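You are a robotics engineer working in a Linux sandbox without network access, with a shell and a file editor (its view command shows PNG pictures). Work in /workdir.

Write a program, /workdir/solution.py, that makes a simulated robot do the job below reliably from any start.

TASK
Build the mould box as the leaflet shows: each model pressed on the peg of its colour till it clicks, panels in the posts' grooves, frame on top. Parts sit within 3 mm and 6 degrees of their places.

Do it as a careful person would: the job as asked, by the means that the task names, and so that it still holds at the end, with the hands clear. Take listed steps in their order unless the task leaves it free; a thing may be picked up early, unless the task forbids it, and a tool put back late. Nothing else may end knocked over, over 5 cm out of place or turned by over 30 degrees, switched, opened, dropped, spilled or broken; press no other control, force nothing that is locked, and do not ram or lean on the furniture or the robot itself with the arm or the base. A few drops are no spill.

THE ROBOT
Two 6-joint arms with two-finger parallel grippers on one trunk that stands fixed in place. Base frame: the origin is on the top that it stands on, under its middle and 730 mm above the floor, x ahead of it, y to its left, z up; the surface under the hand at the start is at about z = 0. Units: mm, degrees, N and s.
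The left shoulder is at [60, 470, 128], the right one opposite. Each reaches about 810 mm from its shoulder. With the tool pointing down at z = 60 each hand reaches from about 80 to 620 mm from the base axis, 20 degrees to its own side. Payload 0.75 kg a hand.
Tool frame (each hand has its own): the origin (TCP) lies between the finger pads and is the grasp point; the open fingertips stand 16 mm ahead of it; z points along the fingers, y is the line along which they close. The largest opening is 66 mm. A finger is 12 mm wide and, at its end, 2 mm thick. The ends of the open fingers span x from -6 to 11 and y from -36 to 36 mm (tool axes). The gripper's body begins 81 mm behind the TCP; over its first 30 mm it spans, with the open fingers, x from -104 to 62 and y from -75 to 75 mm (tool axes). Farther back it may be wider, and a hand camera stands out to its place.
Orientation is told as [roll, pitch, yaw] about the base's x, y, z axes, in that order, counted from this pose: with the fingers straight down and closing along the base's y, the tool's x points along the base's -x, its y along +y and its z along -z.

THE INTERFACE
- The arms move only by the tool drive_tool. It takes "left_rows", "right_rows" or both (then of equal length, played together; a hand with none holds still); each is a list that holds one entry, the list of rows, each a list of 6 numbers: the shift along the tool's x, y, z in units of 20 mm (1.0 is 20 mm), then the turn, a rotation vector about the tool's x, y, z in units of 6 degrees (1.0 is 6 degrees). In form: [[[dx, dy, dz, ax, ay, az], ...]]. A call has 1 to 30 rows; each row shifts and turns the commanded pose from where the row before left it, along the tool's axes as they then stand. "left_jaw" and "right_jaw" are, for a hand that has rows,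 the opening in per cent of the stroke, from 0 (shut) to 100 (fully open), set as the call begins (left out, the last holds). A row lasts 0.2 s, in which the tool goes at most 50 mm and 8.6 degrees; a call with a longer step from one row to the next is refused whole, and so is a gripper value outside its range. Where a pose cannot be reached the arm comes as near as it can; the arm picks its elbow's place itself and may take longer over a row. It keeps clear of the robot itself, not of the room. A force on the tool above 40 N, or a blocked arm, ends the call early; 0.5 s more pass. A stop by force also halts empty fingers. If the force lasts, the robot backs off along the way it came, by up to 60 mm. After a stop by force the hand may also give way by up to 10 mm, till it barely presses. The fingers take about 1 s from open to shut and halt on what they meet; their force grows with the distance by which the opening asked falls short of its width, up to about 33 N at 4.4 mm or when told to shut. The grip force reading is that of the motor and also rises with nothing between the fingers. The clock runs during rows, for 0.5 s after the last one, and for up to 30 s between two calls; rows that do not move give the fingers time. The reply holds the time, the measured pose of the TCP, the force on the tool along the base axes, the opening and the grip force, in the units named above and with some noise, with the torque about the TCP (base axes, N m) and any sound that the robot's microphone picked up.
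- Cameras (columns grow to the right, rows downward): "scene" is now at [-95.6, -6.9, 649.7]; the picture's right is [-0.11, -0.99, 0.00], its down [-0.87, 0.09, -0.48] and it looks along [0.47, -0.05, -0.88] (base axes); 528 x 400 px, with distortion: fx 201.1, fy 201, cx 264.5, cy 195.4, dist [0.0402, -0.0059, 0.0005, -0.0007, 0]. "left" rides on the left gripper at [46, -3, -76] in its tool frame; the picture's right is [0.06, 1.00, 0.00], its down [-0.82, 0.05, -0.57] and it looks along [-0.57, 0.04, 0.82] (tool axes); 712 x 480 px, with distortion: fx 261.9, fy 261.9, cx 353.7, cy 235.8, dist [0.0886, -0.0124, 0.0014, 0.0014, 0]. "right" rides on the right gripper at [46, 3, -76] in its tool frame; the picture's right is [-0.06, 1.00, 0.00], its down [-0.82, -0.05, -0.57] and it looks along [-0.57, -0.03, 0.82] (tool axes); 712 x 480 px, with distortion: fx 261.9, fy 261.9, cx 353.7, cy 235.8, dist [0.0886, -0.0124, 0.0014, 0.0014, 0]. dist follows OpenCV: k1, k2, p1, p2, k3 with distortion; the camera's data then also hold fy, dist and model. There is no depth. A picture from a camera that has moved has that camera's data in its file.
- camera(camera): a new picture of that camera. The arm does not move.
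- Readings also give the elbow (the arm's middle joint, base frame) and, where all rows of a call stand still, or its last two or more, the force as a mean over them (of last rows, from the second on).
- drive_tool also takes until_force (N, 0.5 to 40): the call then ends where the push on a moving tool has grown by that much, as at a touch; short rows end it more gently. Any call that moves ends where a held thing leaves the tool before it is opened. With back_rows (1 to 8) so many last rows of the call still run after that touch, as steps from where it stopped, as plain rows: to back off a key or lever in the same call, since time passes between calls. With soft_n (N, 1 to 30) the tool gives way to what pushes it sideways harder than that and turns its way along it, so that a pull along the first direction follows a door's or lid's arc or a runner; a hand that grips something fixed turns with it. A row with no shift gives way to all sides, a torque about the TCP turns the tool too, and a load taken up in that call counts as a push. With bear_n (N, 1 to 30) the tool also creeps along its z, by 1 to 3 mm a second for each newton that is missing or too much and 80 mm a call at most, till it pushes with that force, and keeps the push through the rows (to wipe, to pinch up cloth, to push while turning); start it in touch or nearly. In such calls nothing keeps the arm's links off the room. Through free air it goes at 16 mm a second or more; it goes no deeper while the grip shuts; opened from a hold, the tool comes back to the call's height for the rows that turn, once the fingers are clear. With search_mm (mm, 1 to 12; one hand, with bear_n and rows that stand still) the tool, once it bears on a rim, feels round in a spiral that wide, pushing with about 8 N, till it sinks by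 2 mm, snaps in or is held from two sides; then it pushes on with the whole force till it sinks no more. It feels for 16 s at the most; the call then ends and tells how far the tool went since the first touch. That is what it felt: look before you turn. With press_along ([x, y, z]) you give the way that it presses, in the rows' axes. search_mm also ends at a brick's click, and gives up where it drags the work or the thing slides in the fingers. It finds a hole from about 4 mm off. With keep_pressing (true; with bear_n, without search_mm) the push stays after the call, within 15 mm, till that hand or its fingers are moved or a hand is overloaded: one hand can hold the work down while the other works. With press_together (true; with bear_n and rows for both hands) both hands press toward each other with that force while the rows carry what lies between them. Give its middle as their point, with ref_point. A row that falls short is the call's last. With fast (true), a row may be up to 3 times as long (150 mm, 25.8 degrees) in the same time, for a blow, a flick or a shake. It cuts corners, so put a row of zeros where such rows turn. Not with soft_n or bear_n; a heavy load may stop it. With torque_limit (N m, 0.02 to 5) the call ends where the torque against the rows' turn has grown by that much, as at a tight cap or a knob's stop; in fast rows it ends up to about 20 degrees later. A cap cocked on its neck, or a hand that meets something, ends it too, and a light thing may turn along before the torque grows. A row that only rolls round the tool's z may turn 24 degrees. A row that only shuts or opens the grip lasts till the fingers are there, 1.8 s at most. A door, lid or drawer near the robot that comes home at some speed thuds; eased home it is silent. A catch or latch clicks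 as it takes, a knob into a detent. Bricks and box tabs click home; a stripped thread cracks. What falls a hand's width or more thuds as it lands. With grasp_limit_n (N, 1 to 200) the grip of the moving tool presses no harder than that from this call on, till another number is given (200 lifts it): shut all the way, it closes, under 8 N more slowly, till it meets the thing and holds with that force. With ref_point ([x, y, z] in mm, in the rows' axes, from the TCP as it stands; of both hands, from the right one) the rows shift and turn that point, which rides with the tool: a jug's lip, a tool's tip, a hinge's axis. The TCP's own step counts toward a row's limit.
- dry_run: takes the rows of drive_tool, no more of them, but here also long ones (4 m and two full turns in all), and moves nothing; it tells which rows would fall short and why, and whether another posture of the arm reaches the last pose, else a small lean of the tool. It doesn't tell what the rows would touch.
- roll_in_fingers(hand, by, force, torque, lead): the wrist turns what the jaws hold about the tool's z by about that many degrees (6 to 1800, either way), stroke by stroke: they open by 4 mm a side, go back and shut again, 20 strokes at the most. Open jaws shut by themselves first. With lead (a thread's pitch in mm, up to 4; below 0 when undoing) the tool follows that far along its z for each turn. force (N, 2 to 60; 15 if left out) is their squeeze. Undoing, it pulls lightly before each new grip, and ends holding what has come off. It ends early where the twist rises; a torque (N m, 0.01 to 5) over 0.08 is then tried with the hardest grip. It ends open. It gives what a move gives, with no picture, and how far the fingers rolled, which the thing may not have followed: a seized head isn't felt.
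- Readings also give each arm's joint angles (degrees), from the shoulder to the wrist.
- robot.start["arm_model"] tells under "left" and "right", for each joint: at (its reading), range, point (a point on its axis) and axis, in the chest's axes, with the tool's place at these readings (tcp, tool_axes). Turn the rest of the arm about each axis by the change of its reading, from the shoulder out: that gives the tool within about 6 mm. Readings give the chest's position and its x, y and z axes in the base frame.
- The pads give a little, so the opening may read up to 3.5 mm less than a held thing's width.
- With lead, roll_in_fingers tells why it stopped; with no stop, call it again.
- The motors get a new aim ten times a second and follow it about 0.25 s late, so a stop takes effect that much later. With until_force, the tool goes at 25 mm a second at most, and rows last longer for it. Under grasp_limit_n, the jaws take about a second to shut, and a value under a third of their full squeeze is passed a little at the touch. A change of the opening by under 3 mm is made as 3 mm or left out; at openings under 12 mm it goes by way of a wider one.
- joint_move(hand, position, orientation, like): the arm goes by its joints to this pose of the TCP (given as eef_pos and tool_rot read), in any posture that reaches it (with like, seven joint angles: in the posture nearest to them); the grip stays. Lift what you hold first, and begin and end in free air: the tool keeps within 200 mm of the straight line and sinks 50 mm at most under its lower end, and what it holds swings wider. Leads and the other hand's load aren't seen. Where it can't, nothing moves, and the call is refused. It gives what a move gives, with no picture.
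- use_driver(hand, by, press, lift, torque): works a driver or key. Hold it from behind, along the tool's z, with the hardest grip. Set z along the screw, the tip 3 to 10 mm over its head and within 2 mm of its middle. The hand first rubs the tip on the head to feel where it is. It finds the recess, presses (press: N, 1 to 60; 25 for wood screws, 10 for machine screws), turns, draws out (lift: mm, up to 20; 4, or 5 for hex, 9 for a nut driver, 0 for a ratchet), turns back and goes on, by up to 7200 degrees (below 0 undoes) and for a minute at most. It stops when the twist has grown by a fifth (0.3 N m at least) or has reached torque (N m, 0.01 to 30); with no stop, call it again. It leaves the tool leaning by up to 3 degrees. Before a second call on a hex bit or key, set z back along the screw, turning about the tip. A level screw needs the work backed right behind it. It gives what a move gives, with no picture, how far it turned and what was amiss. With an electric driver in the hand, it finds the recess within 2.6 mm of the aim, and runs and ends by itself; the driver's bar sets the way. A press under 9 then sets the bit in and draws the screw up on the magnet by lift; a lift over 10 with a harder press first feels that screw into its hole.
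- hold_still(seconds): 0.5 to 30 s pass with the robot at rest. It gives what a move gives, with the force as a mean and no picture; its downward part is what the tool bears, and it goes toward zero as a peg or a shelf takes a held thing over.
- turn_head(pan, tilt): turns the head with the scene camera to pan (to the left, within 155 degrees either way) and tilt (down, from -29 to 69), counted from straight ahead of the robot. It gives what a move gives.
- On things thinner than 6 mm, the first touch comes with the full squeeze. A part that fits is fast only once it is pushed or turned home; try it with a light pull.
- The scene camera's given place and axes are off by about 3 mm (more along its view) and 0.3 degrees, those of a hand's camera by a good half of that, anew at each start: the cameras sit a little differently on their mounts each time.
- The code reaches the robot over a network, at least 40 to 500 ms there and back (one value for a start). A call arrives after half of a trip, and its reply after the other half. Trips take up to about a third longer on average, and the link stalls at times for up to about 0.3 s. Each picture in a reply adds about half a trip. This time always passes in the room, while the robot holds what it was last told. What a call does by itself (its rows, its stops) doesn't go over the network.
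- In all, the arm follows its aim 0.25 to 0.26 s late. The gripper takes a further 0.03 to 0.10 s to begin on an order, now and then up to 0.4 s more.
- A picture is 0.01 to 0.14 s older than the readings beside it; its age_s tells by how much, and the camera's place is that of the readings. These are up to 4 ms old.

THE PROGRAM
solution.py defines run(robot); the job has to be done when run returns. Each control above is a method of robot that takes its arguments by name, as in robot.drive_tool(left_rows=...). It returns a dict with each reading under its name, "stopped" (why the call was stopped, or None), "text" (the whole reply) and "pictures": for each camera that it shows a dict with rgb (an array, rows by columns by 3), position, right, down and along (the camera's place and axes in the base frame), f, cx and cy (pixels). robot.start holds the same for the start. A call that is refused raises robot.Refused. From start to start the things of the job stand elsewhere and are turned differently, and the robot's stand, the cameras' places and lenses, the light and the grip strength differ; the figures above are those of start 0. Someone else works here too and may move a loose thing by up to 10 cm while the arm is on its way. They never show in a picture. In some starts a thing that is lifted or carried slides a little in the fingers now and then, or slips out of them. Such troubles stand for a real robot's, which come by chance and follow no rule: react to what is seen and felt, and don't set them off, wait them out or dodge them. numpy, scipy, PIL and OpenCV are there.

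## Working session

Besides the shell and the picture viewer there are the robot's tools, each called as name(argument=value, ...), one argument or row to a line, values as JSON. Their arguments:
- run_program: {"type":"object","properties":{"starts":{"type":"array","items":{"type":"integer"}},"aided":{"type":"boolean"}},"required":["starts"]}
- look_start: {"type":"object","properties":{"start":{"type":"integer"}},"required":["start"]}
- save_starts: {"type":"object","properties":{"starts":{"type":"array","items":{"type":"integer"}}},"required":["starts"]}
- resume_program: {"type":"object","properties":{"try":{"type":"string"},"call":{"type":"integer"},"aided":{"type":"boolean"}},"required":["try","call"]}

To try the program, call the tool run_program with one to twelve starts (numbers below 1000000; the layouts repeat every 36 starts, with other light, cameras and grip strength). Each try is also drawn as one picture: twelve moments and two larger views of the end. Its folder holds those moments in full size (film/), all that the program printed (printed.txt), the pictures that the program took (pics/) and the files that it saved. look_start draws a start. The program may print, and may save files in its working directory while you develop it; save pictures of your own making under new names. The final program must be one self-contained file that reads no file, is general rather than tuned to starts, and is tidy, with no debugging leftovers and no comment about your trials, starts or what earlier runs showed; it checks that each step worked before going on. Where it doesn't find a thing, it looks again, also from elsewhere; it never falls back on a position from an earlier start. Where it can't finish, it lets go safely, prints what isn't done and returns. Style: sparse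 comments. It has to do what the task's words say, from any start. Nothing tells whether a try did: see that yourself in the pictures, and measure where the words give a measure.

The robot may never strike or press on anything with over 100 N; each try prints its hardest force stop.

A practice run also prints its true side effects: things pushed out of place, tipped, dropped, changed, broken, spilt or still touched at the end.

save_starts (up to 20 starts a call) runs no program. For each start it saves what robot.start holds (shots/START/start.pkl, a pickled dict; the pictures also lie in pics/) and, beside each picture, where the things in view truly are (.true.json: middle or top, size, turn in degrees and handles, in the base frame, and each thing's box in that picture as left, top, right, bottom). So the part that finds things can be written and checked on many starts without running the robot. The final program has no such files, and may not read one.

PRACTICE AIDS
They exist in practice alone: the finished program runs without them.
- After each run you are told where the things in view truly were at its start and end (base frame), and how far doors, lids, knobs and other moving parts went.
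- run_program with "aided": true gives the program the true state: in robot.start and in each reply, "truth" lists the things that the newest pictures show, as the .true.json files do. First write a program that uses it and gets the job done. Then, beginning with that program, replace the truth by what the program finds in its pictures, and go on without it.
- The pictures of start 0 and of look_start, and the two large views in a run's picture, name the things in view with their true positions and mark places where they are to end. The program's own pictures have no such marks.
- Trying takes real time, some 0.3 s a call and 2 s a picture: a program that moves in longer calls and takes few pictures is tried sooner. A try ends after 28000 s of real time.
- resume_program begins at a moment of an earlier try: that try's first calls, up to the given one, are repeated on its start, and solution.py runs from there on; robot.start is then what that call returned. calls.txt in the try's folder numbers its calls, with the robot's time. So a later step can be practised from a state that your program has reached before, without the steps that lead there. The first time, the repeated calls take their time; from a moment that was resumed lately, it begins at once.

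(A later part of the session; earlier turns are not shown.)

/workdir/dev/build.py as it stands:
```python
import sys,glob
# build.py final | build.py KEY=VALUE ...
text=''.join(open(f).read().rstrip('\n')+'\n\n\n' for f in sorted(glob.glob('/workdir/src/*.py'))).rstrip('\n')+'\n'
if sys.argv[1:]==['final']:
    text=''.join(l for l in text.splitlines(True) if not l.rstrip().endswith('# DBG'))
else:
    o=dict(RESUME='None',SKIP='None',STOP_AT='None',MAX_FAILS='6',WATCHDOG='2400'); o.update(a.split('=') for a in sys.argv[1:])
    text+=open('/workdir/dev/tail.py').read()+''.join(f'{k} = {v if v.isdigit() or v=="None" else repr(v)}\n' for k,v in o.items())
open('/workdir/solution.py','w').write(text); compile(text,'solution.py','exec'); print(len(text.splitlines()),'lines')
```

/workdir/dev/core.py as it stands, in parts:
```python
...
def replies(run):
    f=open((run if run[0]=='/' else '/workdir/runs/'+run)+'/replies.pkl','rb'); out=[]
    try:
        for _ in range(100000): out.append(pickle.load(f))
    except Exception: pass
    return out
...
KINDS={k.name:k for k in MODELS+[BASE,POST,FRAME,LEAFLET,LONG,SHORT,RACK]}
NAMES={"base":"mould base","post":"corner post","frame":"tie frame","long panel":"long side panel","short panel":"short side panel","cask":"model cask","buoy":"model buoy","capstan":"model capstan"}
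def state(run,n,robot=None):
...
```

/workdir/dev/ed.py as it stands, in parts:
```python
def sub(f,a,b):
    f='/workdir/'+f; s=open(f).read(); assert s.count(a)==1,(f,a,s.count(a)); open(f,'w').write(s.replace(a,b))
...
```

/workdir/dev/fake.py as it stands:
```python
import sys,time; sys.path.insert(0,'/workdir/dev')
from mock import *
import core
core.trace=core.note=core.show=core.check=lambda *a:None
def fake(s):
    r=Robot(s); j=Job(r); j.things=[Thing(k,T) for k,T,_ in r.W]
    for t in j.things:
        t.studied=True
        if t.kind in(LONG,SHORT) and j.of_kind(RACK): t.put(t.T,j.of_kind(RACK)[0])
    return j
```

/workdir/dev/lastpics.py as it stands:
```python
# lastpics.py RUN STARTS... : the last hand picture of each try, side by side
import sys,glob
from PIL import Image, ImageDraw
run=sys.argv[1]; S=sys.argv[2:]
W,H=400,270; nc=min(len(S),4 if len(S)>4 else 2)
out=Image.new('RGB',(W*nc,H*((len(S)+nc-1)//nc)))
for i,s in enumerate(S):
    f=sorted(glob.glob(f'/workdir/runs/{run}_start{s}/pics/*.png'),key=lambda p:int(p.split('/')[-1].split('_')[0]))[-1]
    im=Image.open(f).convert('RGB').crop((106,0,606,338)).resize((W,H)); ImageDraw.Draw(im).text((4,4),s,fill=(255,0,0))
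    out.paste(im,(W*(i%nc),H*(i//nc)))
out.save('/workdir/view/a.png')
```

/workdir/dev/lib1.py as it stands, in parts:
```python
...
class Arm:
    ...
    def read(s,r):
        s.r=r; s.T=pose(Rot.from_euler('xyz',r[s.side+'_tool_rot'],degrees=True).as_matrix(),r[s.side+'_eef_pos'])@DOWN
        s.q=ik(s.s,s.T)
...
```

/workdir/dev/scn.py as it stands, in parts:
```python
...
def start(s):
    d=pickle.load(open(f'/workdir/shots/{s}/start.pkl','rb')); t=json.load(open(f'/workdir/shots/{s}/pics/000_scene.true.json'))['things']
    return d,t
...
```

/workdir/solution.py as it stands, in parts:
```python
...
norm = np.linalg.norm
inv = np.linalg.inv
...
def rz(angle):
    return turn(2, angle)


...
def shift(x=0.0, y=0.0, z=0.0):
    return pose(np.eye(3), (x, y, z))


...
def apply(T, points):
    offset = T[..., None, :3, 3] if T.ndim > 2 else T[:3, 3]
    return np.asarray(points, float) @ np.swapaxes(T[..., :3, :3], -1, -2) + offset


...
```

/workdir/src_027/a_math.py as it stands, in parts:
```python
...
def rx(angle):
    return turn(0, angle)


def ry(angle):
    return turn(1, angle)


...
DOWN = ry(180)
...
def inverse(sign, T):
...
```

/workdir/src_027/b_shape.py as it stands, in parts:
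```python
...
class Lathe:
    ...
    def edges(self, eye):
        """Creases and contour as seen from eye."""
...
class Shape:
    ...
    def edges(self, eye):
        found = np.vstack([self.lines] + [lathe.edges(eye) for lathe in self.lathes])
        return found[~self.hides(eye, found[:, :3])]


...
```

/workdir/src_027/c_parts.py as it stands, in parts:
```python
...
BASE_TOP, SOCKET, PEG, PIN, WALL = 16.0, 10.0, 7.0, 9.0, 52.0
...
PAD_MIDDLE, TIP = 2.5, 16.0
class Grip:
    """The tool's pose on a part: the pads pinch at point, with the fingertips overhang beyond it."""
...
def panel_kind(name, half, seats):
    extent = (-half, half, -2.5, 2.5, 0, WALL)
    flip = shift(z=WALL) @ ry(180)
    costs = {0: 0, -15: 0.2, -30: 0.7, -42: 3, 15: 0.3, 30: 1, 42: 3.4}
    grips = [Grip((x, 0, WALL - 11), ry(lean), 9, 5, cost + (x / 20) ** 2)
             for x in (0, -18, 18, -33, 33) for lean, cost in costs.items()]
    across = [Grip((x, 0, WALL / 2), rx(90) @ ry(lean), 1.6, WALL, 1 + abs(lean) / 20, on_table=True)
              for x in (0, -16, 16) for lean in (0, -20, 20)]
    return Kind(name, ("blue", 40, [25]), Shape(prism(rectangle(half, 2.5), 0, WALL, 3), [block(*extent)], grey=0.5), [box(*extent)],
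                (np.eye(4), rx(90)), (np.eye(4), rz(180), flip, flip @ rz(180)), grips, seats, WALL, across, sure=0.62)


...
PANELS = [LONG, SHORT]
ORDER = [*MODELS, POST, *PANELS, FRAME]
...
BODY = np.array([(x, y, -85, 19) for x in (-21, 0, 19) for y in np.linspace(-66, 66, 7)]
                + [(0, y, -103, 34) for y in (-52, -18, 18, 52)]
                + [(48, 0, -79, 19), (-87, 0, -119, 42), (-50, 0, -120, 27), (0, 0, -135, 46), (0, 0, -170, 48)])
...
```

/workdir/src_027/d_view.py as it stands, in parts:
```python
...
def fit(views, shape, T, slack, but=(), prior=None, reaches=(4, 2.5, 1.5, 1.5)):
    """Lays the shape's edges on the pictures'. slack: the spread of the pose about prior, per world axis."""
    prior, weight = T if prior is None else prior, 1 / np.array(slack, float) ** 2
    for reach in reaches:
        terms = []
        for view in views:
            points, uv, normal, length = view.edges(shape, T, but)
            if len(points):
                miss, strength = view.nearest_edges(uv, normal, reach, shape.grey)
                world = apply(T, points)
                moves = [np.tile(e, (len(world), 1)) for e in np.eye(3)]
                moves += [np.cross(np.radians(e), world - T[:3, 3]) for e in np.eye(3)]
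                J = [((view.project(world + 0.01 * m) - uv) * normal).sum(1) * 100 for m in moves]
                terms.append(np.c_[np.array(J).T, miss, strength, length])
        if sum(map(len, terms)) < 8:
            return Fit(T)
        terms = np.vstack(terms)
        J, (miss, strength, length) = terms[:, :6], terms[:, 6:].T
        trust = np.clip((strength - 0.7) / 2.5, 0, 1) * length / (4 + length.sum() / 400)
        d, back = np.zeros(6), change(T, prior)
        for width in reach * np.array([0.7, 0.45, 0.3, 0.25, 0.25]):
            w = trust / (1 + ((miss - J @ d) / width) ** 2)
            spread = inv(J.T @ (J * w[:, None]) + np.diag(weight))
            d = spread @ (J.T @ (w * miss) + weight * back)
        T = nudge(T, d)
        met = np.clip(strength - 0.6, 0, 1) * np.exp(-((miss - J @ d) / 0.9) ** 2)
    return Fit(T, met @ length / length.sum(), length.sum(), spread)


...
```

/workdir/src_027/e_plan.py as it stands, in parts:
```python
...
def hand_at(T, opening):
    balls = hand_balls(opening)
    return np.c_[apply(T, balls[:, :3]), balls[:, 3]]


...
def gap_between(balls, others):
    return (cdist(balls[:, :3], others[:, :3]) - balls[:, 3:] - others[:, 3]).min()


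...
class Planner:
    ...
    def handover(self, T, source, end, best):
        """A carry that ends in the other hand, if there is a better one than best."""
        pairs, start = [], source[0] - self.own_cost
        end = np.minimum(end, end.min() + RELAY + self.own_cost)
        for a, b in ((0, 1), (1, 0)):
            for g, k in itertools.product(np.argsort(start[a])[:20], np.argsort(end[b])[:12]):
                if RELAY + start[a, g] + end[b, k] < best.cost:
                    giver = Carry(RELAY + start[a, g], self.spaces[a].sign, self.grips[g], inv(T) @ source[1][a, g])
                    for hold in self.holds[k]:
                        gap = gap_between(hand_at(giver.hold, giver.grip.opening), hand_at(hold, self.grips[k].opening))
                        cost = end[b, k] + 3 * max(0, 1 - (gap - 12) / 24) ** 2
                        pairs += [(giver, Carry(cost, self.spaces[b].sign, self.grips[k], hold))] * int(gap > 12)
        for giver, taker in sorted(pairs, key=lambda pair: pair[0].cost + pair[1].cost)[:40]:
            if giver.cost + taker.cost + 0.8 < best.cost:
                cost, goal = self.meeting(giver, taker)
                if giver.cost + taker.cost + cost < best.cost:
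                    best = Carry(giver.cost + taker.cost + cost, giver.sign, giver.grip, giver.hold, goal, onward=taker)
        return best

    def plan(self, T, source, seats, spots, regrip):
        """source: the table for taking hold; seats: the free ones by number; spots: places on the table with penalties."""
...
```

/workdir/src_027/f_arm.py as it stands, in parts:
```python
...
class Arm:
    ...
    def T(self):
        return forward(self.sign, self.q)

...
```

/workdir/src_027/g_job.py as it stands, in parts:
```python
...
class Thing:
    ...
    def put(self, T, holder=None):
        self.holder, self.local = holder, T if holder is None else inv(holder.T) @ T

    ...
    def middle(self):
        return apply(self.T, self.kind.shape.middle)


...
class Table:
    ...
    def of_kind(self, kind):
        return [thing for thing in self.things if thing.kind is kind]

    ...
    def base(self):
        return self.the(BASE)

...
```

View /workdir/view/a.png

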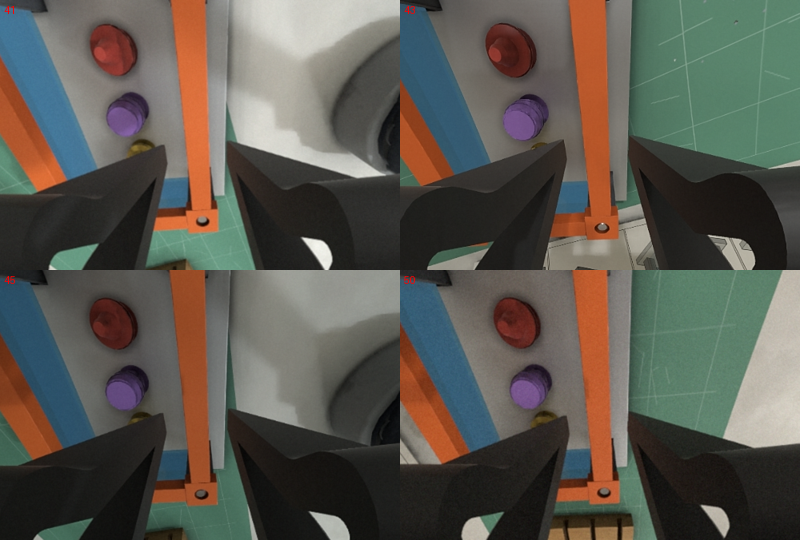

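View /workdir/runs/027_start43/film.png

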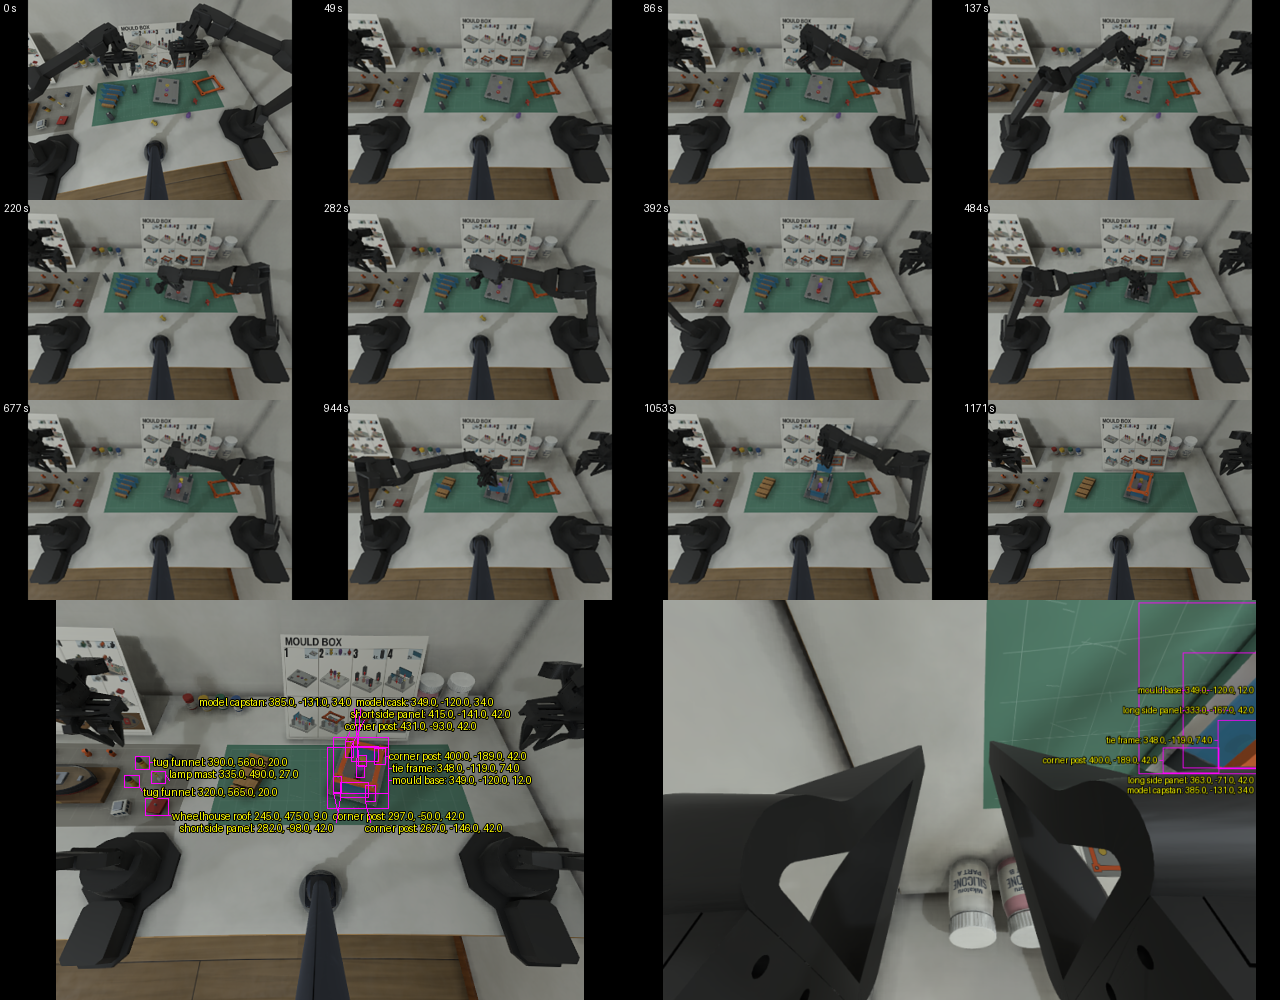

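```bash
cd /workdir && cat > dev/judge.py <<'EOF'
# judge.py RUNPREFIX : last true pose of each part (aided runs), as offsets from its seat in the base's frame
from core import *
import glob
SEATS={'corner post':[(x,y,42) for x in(-70,70) for y in(-50,50)],'long side panel':[(0,-50,42),(0,50,42)],'short side panel':[(-70,0,42),(70,0,42)],
 'tie frame':[(0,0,74)],'model buoy':[(-38,0,36)],'model cask':[(0,0,34)],'model capstan':[(38,0,34)]}
for d in sorted(glob.glob(f'/workdir/runs/{sys.argv[1]}_start*')):
    R=replies(d.split('/')[-1]); last={}; B=None
    for c,r in enumerate(R):
        if not c or r[0]!='camera' or not r[2].get('truth'): continue
        tr=r[2]['truth']
        for t in tr:
            if t['name']=='mould base': B=shift(*t['centre'][:2],0)@rz(t['yaw'])
        for t in tr:
            for i,s in enumerate(SEATS.get(t['name'],[])):
                off=apply(inv(B),t['centre'])-s
                if norm(off[:2])<15 and off[2]<30: last[t['name'],i]=(norm(off),t['tilt'],c)
    worst=max(last.items(),key=lambda e:e[1][0]); tilt=max(last.items(),key=lambda e:e[1][1])
    print(d[-11:],len(last),'parts; worst',worst[0][0],round(worst[1][0],1),'mm; tilt',tilt[0][0],tilt[1][1],'; oldest sight',min(v[2] for v in last.values()),'of',len(R))
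EOF
cd dev && python3 judge.py 027; cd ..; python3 -m pyflakes --version; python3 -m black --version; python3 dev/build.py final; awk '{ if (length($0)>120) a++; if (length($0)>130) b++; if (length($0)>140) c++ } END {print a,b,c}' solution.py
```

```text
027_start39 12 parts; worst tie frame 1.4 mm; tilt model cask 0 ; oldest sight 398 of 400
027_start40 12 parts; worst corner post 1.6 mm; tilt long side panel 180 ; oldest sight 404 of 406
027_start41 12 parts; worst short side panel 1.1 mm; tilt model cask 0 ; oldest sight 377 of 379
027_start42 12 parts; worst long side panel 1.6 mm; tilt model cask 0 ; oldest sight 387 of 389
027_start43 12 parts; worst long side panel 2.0 mm; tilt long side panel 180 ; oldest sight 403 of 405
027_start44 12 parts; worst tie frame 1.4 mm; tilt long side panel 180 ; oldest sight 448 of 450
027_start45 12 parts; worst tie frame 1.4 mm; tilt model cask 0 ; oldest sight 364 of 366
027_start47 12 parts; worst tie frame 1.4 mm; tilt model cask 0 ; oldest sight 333 of 336
027_start48 12 parts; worst long side panel 1.3 mm; tilt model cask 0 ; oldest sight 399 of 401
027_start49 12 parts; worst corner post 1.1 mm; tilt model cask 0 ; oldest sight 403 of 405
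027_start50 12 parts; worst long side panel 1.4 mm; tilt short side panel 180 ; oldest sight 384 of 386
027_start51 12 parts; worst corner post 1.7 mm; tilt short side panel 180 ; oldest sight 376 of 378
1901 lines
62 23 2
python3.13: No module named pyflakes
python3.13: No module named black
```

```bash
cd /workdir && cat > dev/lint.py <<'EOF'
import ast,sys,builtins,symtable,collections
src=open('/workdir/solution.py').read(); tree=ast.parse(src)
loads=collections.Counter(n.id for n in ast.walk(tree) if isinstance(n,ast.Name) and isinstance(n.ctx,ast.Load))
attr_loads=collections.Counter(n.attr for n in ast.walk(tree) if isinstance(n,ast.Attribute) and isinstance(n.ctx,ast.Load))
top=symtable.symtable(src,'s','exec')
defined={s.get_name() for s in top.get_symbols() if s.is_assigned() or s.is_imported() or s.is_namespace()}
print('unused top:',[n for n in defined if not loads[n]])
def walk(t):
    for s in t.get_symbols():
        if s.is_global() and s.is_referenced() and s.get_name() not in defined and not hasattr(builtins,s.get_name()): print('UNDEFINED',s.get_name(),t.get_name())
    for c in t.get_children(): walk(c)
walk(top)
for f in ast.walk(tree):
    if isinstance(f,ast.FunctionDef):
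        st={n.id for n in ast.walk(f) if isinstance(n,ast.Name) and isinstance(n.ctx,ast.Store)}|{a.arg for a in f.args.args}
        ld={n.id for n in ast.walk(f) if isinstance(n,ast.Name) and isinstance(n.ctx,ast.Load)}
        if st-ld-{'_','self'}: print('unused local',f.name,st-ld-{'_','self'})
    if isinstance(f,ast.ClassDef):
        for m in f.body:
            if isinstance(m,ast.FunctionDef) and not attr_loads[m.name] and not m.name.startswith('__'): print('unused method',f.name,m.name)
print('unused attrs',{n.attr for n in ast.walk(tree) if isinstance(n,ast.Attribute) and isinstance(n.ctx,ast.Store) and not attr_loads[n.attr]})
EOF
sleep 3; python3 dev/build.py final; python3 dev/lint.py; grep -n -i -E "truth|DBG|debug|trial|start [0-9]|open\(|import " solution.py
```

```text
1901 lines
unused top: ['run']
unused local search {'uv'}
unused attrs set()
2:import contextlib
3:import copy
4:import functools
5:import itertools
7:import cv2
8:import numpy as np
9:from scipy.optimize import least_squares
10:from scipy.spatial import ConvexHull
11:from scipy.spatial.distance import cdist
12:from scipy.spatial.transform import Rotation
```

```bash
cd /workdir/dev && python3 - <<'EOF'
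from core import *
R=replies('027_start43')
seen=set()
for r in R[::-1]:
    if isinstance(r,tuple) and r[0]=='camera':
        for t in r[2].get('truth') or []:
            k=(t['name'],t['tilt'])
            if ('panel' in t['name'] or 'frame' in t['name']) and k not in seen and t['tilt'] in (0,180): seen.add(k); print(t)
EOF
cat plans.py; cd ..; grep -h -E "plan (long|short)" runs/027_start*/log.txt | awk '{print $NF}' | sort | uniq -c | sort -k1nr | head -5; grep -c offered runs/027_start*/log.txt
```

```text
{'name': 'short side panel', 'centre': [282.0, -98.0, 42.0], 'size': [87.0, 5.0, 52.0], 'yaw': 72.0, 'tilt': 0, 'foot_top_z': [16.0, 68.0]}
{'name': 'short side panel', 'centre': [415.0, -141.0, 42.0], 'size': [87.0, 5.0, 52.0], 'yaw': 72.0, 'tilt': 180, 'foot_top_z': [16.0, 68.0]}
{'name': 'long side panel', 'centre': [363.0, -71.0, 42.0], 'size': [127.0, 5.0, 52.0], 'yaw': 162.0, 'tilt': 0, 'foot_top_z': [16.0, 68.0]}
{'name': 'long side panel', 'centre': [333.0, -167.0, 42.0], 'size': [127.0, 5.0, 52.0], 'yaw': 162.0, 'tilt': 180, 'foot_top_z': [16.0, 68.0]}
{'name': 'tie frame', 'centre': [348.0, -119.0, 74.0], 'size': [164.0, 124.0, 11.0], 'yaw': -18.0, 'tilt': 0, 'foot_top_z': [68.0, 79.0]}
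from fake import *
for s in map(int,sys.argv[1:]):
    j=fake(s); t0=time.time(); txt=[]
    for kind in ORDER:
        for t in sorted(j.of_kind(kind),key=lambda t:-abs(t.middle[1])):
            hops=[]
            for hop in range(4):
                try: c=j.plan(t)
                except Trouble: hops.append('FAIL'); t.seat=[i for i in range(4) if i not in[u.seat for u in j.of_kind(kind)]][0]; t.put(j.base.T@kind.seats[t.seat],j.base); break
                hops.append(('R' if c.sign>0 else 'L')+f'{c.cost:.1f}'+('m' if c.grip in kind.makeshifts else '')+('h' if c.onward else '')); t.put(c.goal); t.seat=c.seat
                if c.onward:
                    a=j.arms[c.onward.sign<0]; t.holder,t.local,t.grip=a,inv(c.onward.hold),c.onward.grip; a.reading=inverse(a.sign,c.goal@c.onward.hold)
                if c.seat is not None: break
            txt.append(kind.name[:2]+':'+'>'.join(hops))
    print(s,' '.join(txt),f'{time.time()-t0:.0f}s',flush=True)
     48 None
      2 60.00
      1 65.23
      1 71.16
      1 92.84
runs/027_start39/log.txt:0
runs/027_start40/log.txt:1
runs/027_start41/log.txt:0
runs/027_start42/log.txt:0
runs/027_start43/log.txt:2
runs/027_start44/log.txt:1
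runs/027_start45/log.txt:0
runs/027_start47/log.txt:0
runs/027_start48/log.txt:0
runs/027_start49/log.txt:0
runs/027_start50/log.txt:1
runs/027_start51/log.txt:1
```

```bash
cd /workdir/dev && cat fake.py && cat > plans2.py <<'EOF'
# panels only: plans2.py FLIP starts...
from fake import *
flip=int(sys.argv[1])
if not flip:
    for k in PANELS: k.same=k.same[:2]
def desc(kind,hold):
    p=apply(hold,[PAD_MIDDLE,0,7]); z=hold[:3,2]
    return f'[{p[0]:.0f},{p[2]:.0f},{np.degrees(np.arctan2(z[0],-z[2])):.0f}]'
for s in map(int,sys.argv[2:]):
    j=fake(s); t0=time.time(); txt=[]
    for kind in ORDER[:4]:
        for i,t in enumerate(j.of_kind(kind)): t.seat=i; t.put(j.base.T@kind.seats[i],j.base)
    for kind in PANELS:
        for t in sorted(j.of_kind(kind),key=lambda t:-abs(t.middle[1])):
            hops=[]
            for hop in range(4):
                try: c=j.plan(t)
                except Trouble: hops.append('FAIL'); t.seat=[i for i in range(4) if i not in[u.seat for u in j.of_kind(kind)]][0]; t.put(j.base.T@kind.seats[t.seat],j.base); break
                hops.append(('R' if c.sign>0 else 'L')+f'{c.cost:.1f}'+('h' if c.onward else '')+desc(kind,c.hold)); t.put(c.goal); t.seat=c.seat
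                if c.onward:
                    a=j.arms[c.onward.sign<0]; t.holder,t.local,t.grip=a,inv(c.onward.hold),c.onward.grip; a.reading=inverse(a.sign,c.goal@c.onward.hold)
                if c.seat is not None: break
            if len(hops)>1 or hops==['FAIL'] or c.cost>3.5: txt.append(kind.name[:2]+':'+'>'.join(hops))
    print(s,' '.join(txt),f'{time.time()-t0:.0f}s',flush=True)
EOF
(timeout 500 python3 plans2.py 1 $(seq 0 35) > /tmp/p1.txt 2>&1 &) ; timeout 500 python3 plans2.py 0 $(seq 0 35) > /tmp/p0.txt 2>&1; sleep 5; echo FLIP; grep ':' /tmp/p1.txt; echo NOFLIP; grep ':' /tmp/p0.txt
```

```text
import sys,time; sys.path.insert(0,'/workdir/dev')
from mock import *
import core
core.trace=core.note=core.show=core.check=lambda *a:None
def fake(s):
    r=Robot(s); j=Job(r); j.things=[Thing(k,T) for k,T,_ in r.W]
    for t in j.things:
        t.studied=True
        if t.kind in(LONG,SHORT) and j.of_kind(RACK): t.put(t.T,j.of_kind(RACK)[0])
    return j
FLIP
0 sh:L3.8[0,41,-30] 2s
1 lo:L5.8h[33,41,-15]>R0.2[0,11,-165] 3s
2 lo:L5.8h[33,41,-15]>R0.2[0,11,-165] 3s
4 lo:L5.9h[-33,41,15]>R0.2[-0,11,165] 3s
5 sh:R5.5[18,41,-30] 3s
6 sh:L5.3[-18,41,30] 2s
7 lo:L5.8h[33,41,-15]>R0.2[0,11,-165] sh:L6.1h[33,41,-15]>R0.8[-18,11,-165] 4s
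8 lo:L6.1h[-33,41,-15]>R0.0[0,11,-180] 3s
9 sh:R5.3[18,41,-30] 2s
10 lo:L6.1h[33,41,15]>R0.0[-0,11,-180] lo:L5.8h[33,41,-15]>R0.2[0,11,-165] sh:L4.6[-18,41,30] sh:L6.1[0,41,42] 6s
14 sh:L6.0h[-33,41,15]>R0.6[18,11,165] 3s
15 sh:L6.0h[-33,41,15]>R0.6[18,11,165] 3s
16 sh:L6.1h[33,41,-15]>R0.8[-18,11,-165] 3s
17 sh:L6.1h[33,41,-15]>R0.8[-18,11,-165] 3s
19 lo:L5.8h[33,41,-15]>R0.2[0,11,-165] 2s
20 lo:L5.8h[33,41,-15]>R0.2[0,11,-165] sh:L6.0h[-33,41,15]>R0.6[18,11,165] 4s
21 sh:L5.9[-18,41,30] 2s
22 sh:L6.1h[33,41,-15]>R0.8[-18,11,-165] 3s
26 sh:L6.1h[33,41,-15]>R0.8[-18,11,-165] 3s
27 sh:L5.9h[33,41,-15]>R0.6[-18,11,-165] 2s
29 sh:R3.6[0,41,-30] 2s
31 lo:L5.6[-0,41,42] sh:L6.0h[-33,41,15]>R0.6[18,11,165] 5s
NOFLIP
0 sh:L3.8[0,41,-30] 2s
1 lo:R10.7h[33,41,-42]>L6.3h[-16,26,-84]>R1.1[18,41,-30] 3s
2 lo:FAIL 2s
4 lo:FAIL 3s
5 sh:R5.5[18,41,-30] 2s
6 sh:L5.3[-18,41,30] 2s
7 lo:R11.1[33,41,-42] sh:R10.9h[33,41,-42]>L7.4h[-16,26,-84]>R1.6[18,41,-15] 3s
8 lo:FAIL 3s
9 sh:R5.3[18,41,-30] 2s
10 lo:R10.6[18,41,-42] lo:R12.0h[33,41,-42]>L6.4h[-16,26,-91]>R1.2[18,41,-30] sh:L4.6[-18,41,30] sh:L6.1[0,41,42] 3s
14 sh:R11.1h[33,41,-42]>L7.8h[-16,26,-84]>R1.1[18,41,-15] 3s
15 sh:R10.9h[33,41,-42]>L7.8h[-16,26,-84]>R1.1[18,41,-15] 3s
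16 sh:R7.2[0,41,-42] 2s
17 sh:FAIL 3s
19 lo:FAIL 2s
20 lo:R10.7[33,41,-42] sh:R6.1[-0,41,-42] 3s
21 sh:L5.9[-18,41,30] 2s
22 sh:R10.2h[33,41,-42]>L7.8h[-16,26,-84]>R1.1[18,41,-15] 3s
26 sh:FAIL 2s
27 sh:FAIL 2s
29 sh:R3.6[0,41,-30] 1s
31 lo:L5.6[-0,41,42] sh:R7.4[-0,41,-42] 1s
32 sh:FAIL 2s
33 lo:L8.6[18,41,-42] 2s
34 lo:R6.5[18,41,-42] 2s
35 sh:R10.3h[33,41,-42]>L7.4h[-16,26,-91]>R1.6[18,41,-15] 3s
```

```bash
cd /workdir/dev && python3 - <<'EOF'
from core import *
for half in (63.5,43.5):
    print('half',half,' taker (x,lean outward, housing out/in):')
    takers=[(x,l,b) for x,l in ((0,0),(0,15),(-18,0),(-18,15),(0,30),(-18,30),(-33,15)) for b in (0,180)]
    def G(x,z,lean,back): # lean>0: body toward +x
        return (shift(x,0,z)@ry(lean)@rz(back)@DOWN@shift(-PAD_MIDDLE,0,9-TIP))
    print(' '*22,' '.join(f'{x:3d},{l:2d},{"o" if apply(G(x,41,-l,b),[-87,0,0])[0]<x else "i"}' for x,l,b in takers))
    for z in (41,30):
      for lean in (30,42,50,58):
        for back in (0,180):
            g=G(half-9,z,lean,back); H=hand_at(g,20)
            print(f'z{z} lean{lean} {"o" if apply(g,[-87,0,0])[0]>half-9 else "i"} low{(H[len(H)-len(BODY):,2]-H[len(H)-len(BODY):,3]).min()+8:4.0f}',' '.join(f'{gap_between(H,hand_at(G(x,41,-l,b),20)):8.0f}' for x,l,b in takers))
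EOF
```

```text
half 63.5  taker (x,lean outward, housing out/in):
                         0, 0,i   0, 0,o   0,15,i   0,15,o -18, 0,i -18, 0,o -18,15,i -18,15,o   0,30,i   0,30,o -18,30,i -18,30,o -33,15,i -33,15,o
z41 lean30 o low  71      -50      -21      -13       -2      -32       -5       -8       16       10       24       23       42       -1       31
z41 lean30 i low  82      -54      -44      -67       -7      -59      -26      -74        8      -59       10      -41       23      -63       17
z41 lean42 o low  41      -27       -4       -5       19      -29       13        5       37       26       38       40       56       15       52
z41 lean42 i low  63      -57      -12      -64       16      -56        6      -47       29      -26       33       -8       48      -32       41
z41 lean50 o low  19      -25        8        5       32      -20       26       17       50       38       38       53       56       28       65
z41 lean50 i low  50      -60        8      -44       29      -52       26      -26       44       -5       38       13       56      -11       57
z41 lean58 o low  -2      -17       20       17       39       -8       38       30       57       38       38       56       56       41       72
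z41 lean58 i low  37      -54       28      -24       39      -38       42       -6       57       16       38       34       56        9       72
z30 lean30 o low  60      -47      -25       -7       -1      -30       -7        2       17       19       25       30       42        8       32
z30 lean30 i low  71      -52      -46      -70      -10      -68      -28      -79       -1      -56        2      -39       16      -65        9
z30 lean42 o low  30      -18       -5        5       20      -18       13       14       37       34       39       47       57       23       52
z30 lean42 i low  52      -60      -13      -65        9      -67        5      -47       23      -25       27       -7       43      -32       35
z30 lean50 o low   8      -14        8       15       33      -10       26       25       51       39       39       56       56       35       66
z30 lean50 i low  39      -71        8      -44       23      -59       23      -26       39       -4       39       14       56      -11       53
z30 lean58 o low -13       -6       21       26       39        1       39       37       57       38       38       56       56       48       72
z30 lean58 i low  26      -59       21      -22       38      -41       37       -5       55       18       38       35       56       10       70
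half 43.5  taker (x,lean outward, housing out/in):
                         0, 0,i   0, 0,o   0,15,i   0,15,o -18, 0,i -18, 0,o -18,15,i -18,15,o   0,30,i   0,30,o -18,30,i -18,30,o -33,15,i -33,15,o
z41 lean30 o low  71      -69      -25      -29      -21      -52      -23      -13       -4        0        4        9       22      -10       11
z41 lean30 i low  82      -74      -63      -60      -26      -56      -46      -66       -9      -79        0      -61        9      -75        6
z41 lean42 o low  41      -41      -23      -10       -1      -27       -6       -6       17       13       18       25       36        2       32
z41 lean42 i low  63      -59      -32      -75        5      -59      -14      -65       15      -46       18      -28       32      -51       26
z41 lean50 o low  19      -22      -12       -4       12      -25        6        4       30       18       18       36       36       13       45
z41 lean50 i low  50      -60      -12      -64       14      -60        6      -46       28      -25       18       -7       36      -31       40
z41 lean58 o low  -2      -19       -0        6       19      -18       18       16       37       18       18       36       36       26       52
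z41 lean58 i low  37      -67        8      -44       19      -56       26      -26       37       -4       18       14       36      -11       52
z30 lean30 o low  60      -64      -31      -24      -19      -49      -27       -8       -3       11        5       18       23        0       12
z30 lean30 i low  71      -70      -65      -62      -29      -54      -47      -68      -11      -72      -10      -58        1      -82       -4
z30 lean42 o low  30      -35      -25        1        0      -20       -7        4       18       20       20       33       37       11       32
z30 lean42 i low  52      -57      -33      -81       -4      -59      -15      -67        7      -45       11      -27       26      -52       18
z30 lean50 o low   8      -15      -11        7       14      -14        6       14       31       19       20       37       37       22       46
z30 lean50 i low  39      -64      -12      -63        7      -71        6      -46       21      -23       19       -6       37      -31       34
z30 lean58 o low -13       -8        2       17       20       -7       19       25       37       19       19       36       36       34       52
z30 lean58 i low  26      -77        6      -42       20      -61       20      -24       36       -2       19       16       36      -10       50
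```

```bash
cd /workdir/dev && cat ed.py && python3 - <<'EOF'
from ed import *
sub(C,'''    flip = shift(z=WALL) @ ry(180)
    costs = {0: 0, -15: 0.2, -30: 0.7, -42: 3''','''    costs = {0: 0, -15: 0.2, -30: 0.7, -42: 3''')
sub(C,'''    across = [Grip((x, 0, WALL / 2), rx(90) @ ry(lean), 1.6, WALL, 1 + abs(lean) / 20, on_table=True)
              for x in (0, -16, 16) for lean in (0, -20, 20)]
''','''    # held by a corner, a panel can change hands and stay the same way up
    grips += [Grip((half - 9, 0, WALL - 11), ry(lean) @ rz(back), 9, 5, 20) for lean in (42, 50) for back in (0, 180)]
    across = [Grip((x, 0, WALL / 2), rx(90) @ ry(lean) @ rz(back), 1.6, WALL, 1 + abs(lean) / 20, on_table=True)
              for x in (0, -16, 16) for lean in (0, -20, 20) for back in (0, 180)]
''')
sub(C,"(np.eye(4), rx(90)), (np.eye(4), rz(180), flip, flip @ rz(180)), grips, seats, WALL","(np.eye(4), rx(90)), (np.eye(4), rz(180)), grips, seats, WALL")
sub(E,"itertools.product(np.argsort(start[a])[:20], np.argsort(end[b])[:12])","itertools.product(np.argsort(start[a])[:40], np.argsort(end[b])[:16])")
EOF
sed -i 's/if len(hops)>1 or hops/if len(hops)>1 or hops/' plans2.py; (timeout 500 python3 plans2.py 1 $(seq 0 17) > /tmp/p1.txt 2>&1 &) ; timeout 500 python3 plans2.py 1 $(seq 18 35) > /tmp/p0.txt 2>&1; sleep 8; cat /tmp/p1.txt /tmp/p0.txt | grep ':'
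```

```text
def sub(f,a,b):
    f='/workdir/'+f; s=open(f).read(); assert s.count(a)==1,(f,a,s.count(a)); open(f,'w').write(s.replace(a,b))
def between(f,a,b,new):
    f='/workdir/'+f; s=open(f).read(); assert s.count(a)==1,(f,a,s.count(a)); i=s.index(a); j=s.index(b,i+1) if b else len(s); open(f,'w').write(s[:i]+new+s[j:])
A,B,C,D,E,F,G,H,I='src/a_math.py src/b_shape.py src/c_parts.py src/d_view.py src/e_plan.py src/f_arm.py src/g_job.py src/h_work.py src/i_job.py'.split()
0 sh:L3.8[0,41,-30] 2s
1 lo:L5.6h[-54,41,50]>R0.3[0,41,-15] 2s
2 lo:L5.5h[-54,41,50]>R0.2[0,41,-15] 2s
4 lo:L5.6h[55,41,-42]>R0.6[-18,41,15] 2s
5 sh:R5.5[18,41,-30] 2s
6 sh:L5.3[-18,41,30] 2s
7 lo:L5.5h[55,41,-42]>R0.6[-18,41,15] sh:L7.0h[35,41,-50]>R1.6[-18,41,15] 2s
8 lo:L5.5h[-55,41,50]>R0.2[0,41,-15] 2s
9 sh:R5.3[18,41,-30] 2s
10 lo:L5.6h[54,41,-42]>R0.6[-18,41,15] lo:L5.5h[-55,41,50]>R0.2[0,41,-15] sh:L4.6[-18,41,30] sh:L6.1[0,41,42] 2s
14 sh:L7.2h[-34,41,50]>R1.6[18,41,-15] 2s
15 sh:L7.0h[-34,41,50]>R1.6[18,41,-15] 2s
16 sh:R7.2[0,41,-42] 2s
17 sh:L7.0h[-34,41,50]>R1.6[18,41,-15] 2s
19 lo:L6.3h[-54,41,42]>R1.1[18,41,-30] 2s
20 lo:L5.6h[-55,41,42]>R0.6[18,41,-15] sh:R6.1[-0,41,-42] 2s
21 sh:L5.9[-18,41,30] 2s
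22 sh:L7.2h[34,41,-50]>R1.8[-18,41,15] 2s
26 sh:L7.0h[-35,41,50]>R1.6[18,41,-15] 2s
27 sh:L7.7h[34,41,-42]>R1.2[0,41,30] 2s
29 sh:R3.6[0,41,-30] 2s
31 lo:L5.6[-0,41,42] sh:R7.4[-0,41,-42] 2s
32 sh:L7.2h[-34,41,50]>R1.6[18,41,-15] 2s
33 lo:L5.5h[54,41,-50]>R0.2[0,41,15] 2s
34 lo:L5.5h[-55,41,50]>R0.2[0,41,-15] 2s
35 sh:L7.0h[-34,41,50]>R1.6[18,41,-15] 2s
```

```bash
cd /workdir/dev && python3 - <<'EOF'
from ed import *
sub(C,"-42: 3, 15: 0.3, 30: 1, 42: 3.4}","-42: 4.2, 15: 0.3, 30: 1, 42: 4.6}")
sub(D,"""        points, uv, normal, length = view.edges(shape, T, but)
        if len(points) >= 12:""","""        points, _, normal, length = view.edges(shape, T, but)
        if len(points) >= 12:""")
EOF
timeout 200 python3 plans2.py 1 10 16 20 31 5 9 | grep ':'; cd .. && python3 dev/build.py MAX_FAILS=14 WATCHDOG=540; (timeout -s INT 500 python3 dev/mock.py 20 > /tmp/mock20.txt 2>&1 &); timeout -s INT 500 python3 dev/mock.py 7; sleep 15; cat /tmp/mock20.txt
```

```text
10 lo:L5.6h[54,41,-42]>R0.6[-18,41,15] lo:L5.5h[-55,41,50]>R0.2[0,41,-15] sh:L4.6[-18,41,30] sh:L7.3[0,41,42] 3s
16 sh:L7.0h[-34,41,50]>R1.6[18,41,-15] 2s
20 lo:L5.6h[-55,41,42]>R0.6[18,41,-15] sh:R7.3[-0,41,-42] 2s
31 lo:L5.5h[-55,41,50]>R0.2[0,41,-15] sh:L7.0h[-35,41,50]>R1.6[18,41,-15] 2s
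5 sh:R5.5[18,41,-30] 2s
9 sh:R5.3[18,41,-30] 3s
2081 lines
The mould box is built.
calls 408 sim 984.6 real 167 cpu 156
post 0.0; post 0.3; post 0.2; post 0.2; short panel 0.1; short panel 0.0; long panel 0.0; long panel 0.1; frame 0.3; buoy 0.1; cask 0.2; capstan 0.1; 
```

```bash
cd /workdir && sleep 20; cat /tmp/mock20.txt; cp -r src src_028
```

```text
(no output)
```

```bash
cd /workdir && for i in $(seq 1 30); do if pgrep -f dev/mock.py >/dev/null; then sleep 10; else break; fi; done; cat /tmp/mock20.txt
```

```text
the capstan won't go into its place
the capstan isn't where it was
The mould box is built.
calls 477 sim 1110.2 real 243 cpu 239
post 0.0; post 0.5; post 0.3; post 0.3; short panel 0.1; short panel 0.8; long panel 0.1; long panel 0.0; frame 0.4; buoy 0.1; cask 0.1; capstan 0.1; 
```

```bash
cd /workdir && python3 dev/build.py MAX_FAILS=12 WATCHDOG=4000
```

```text
2081 lines
```

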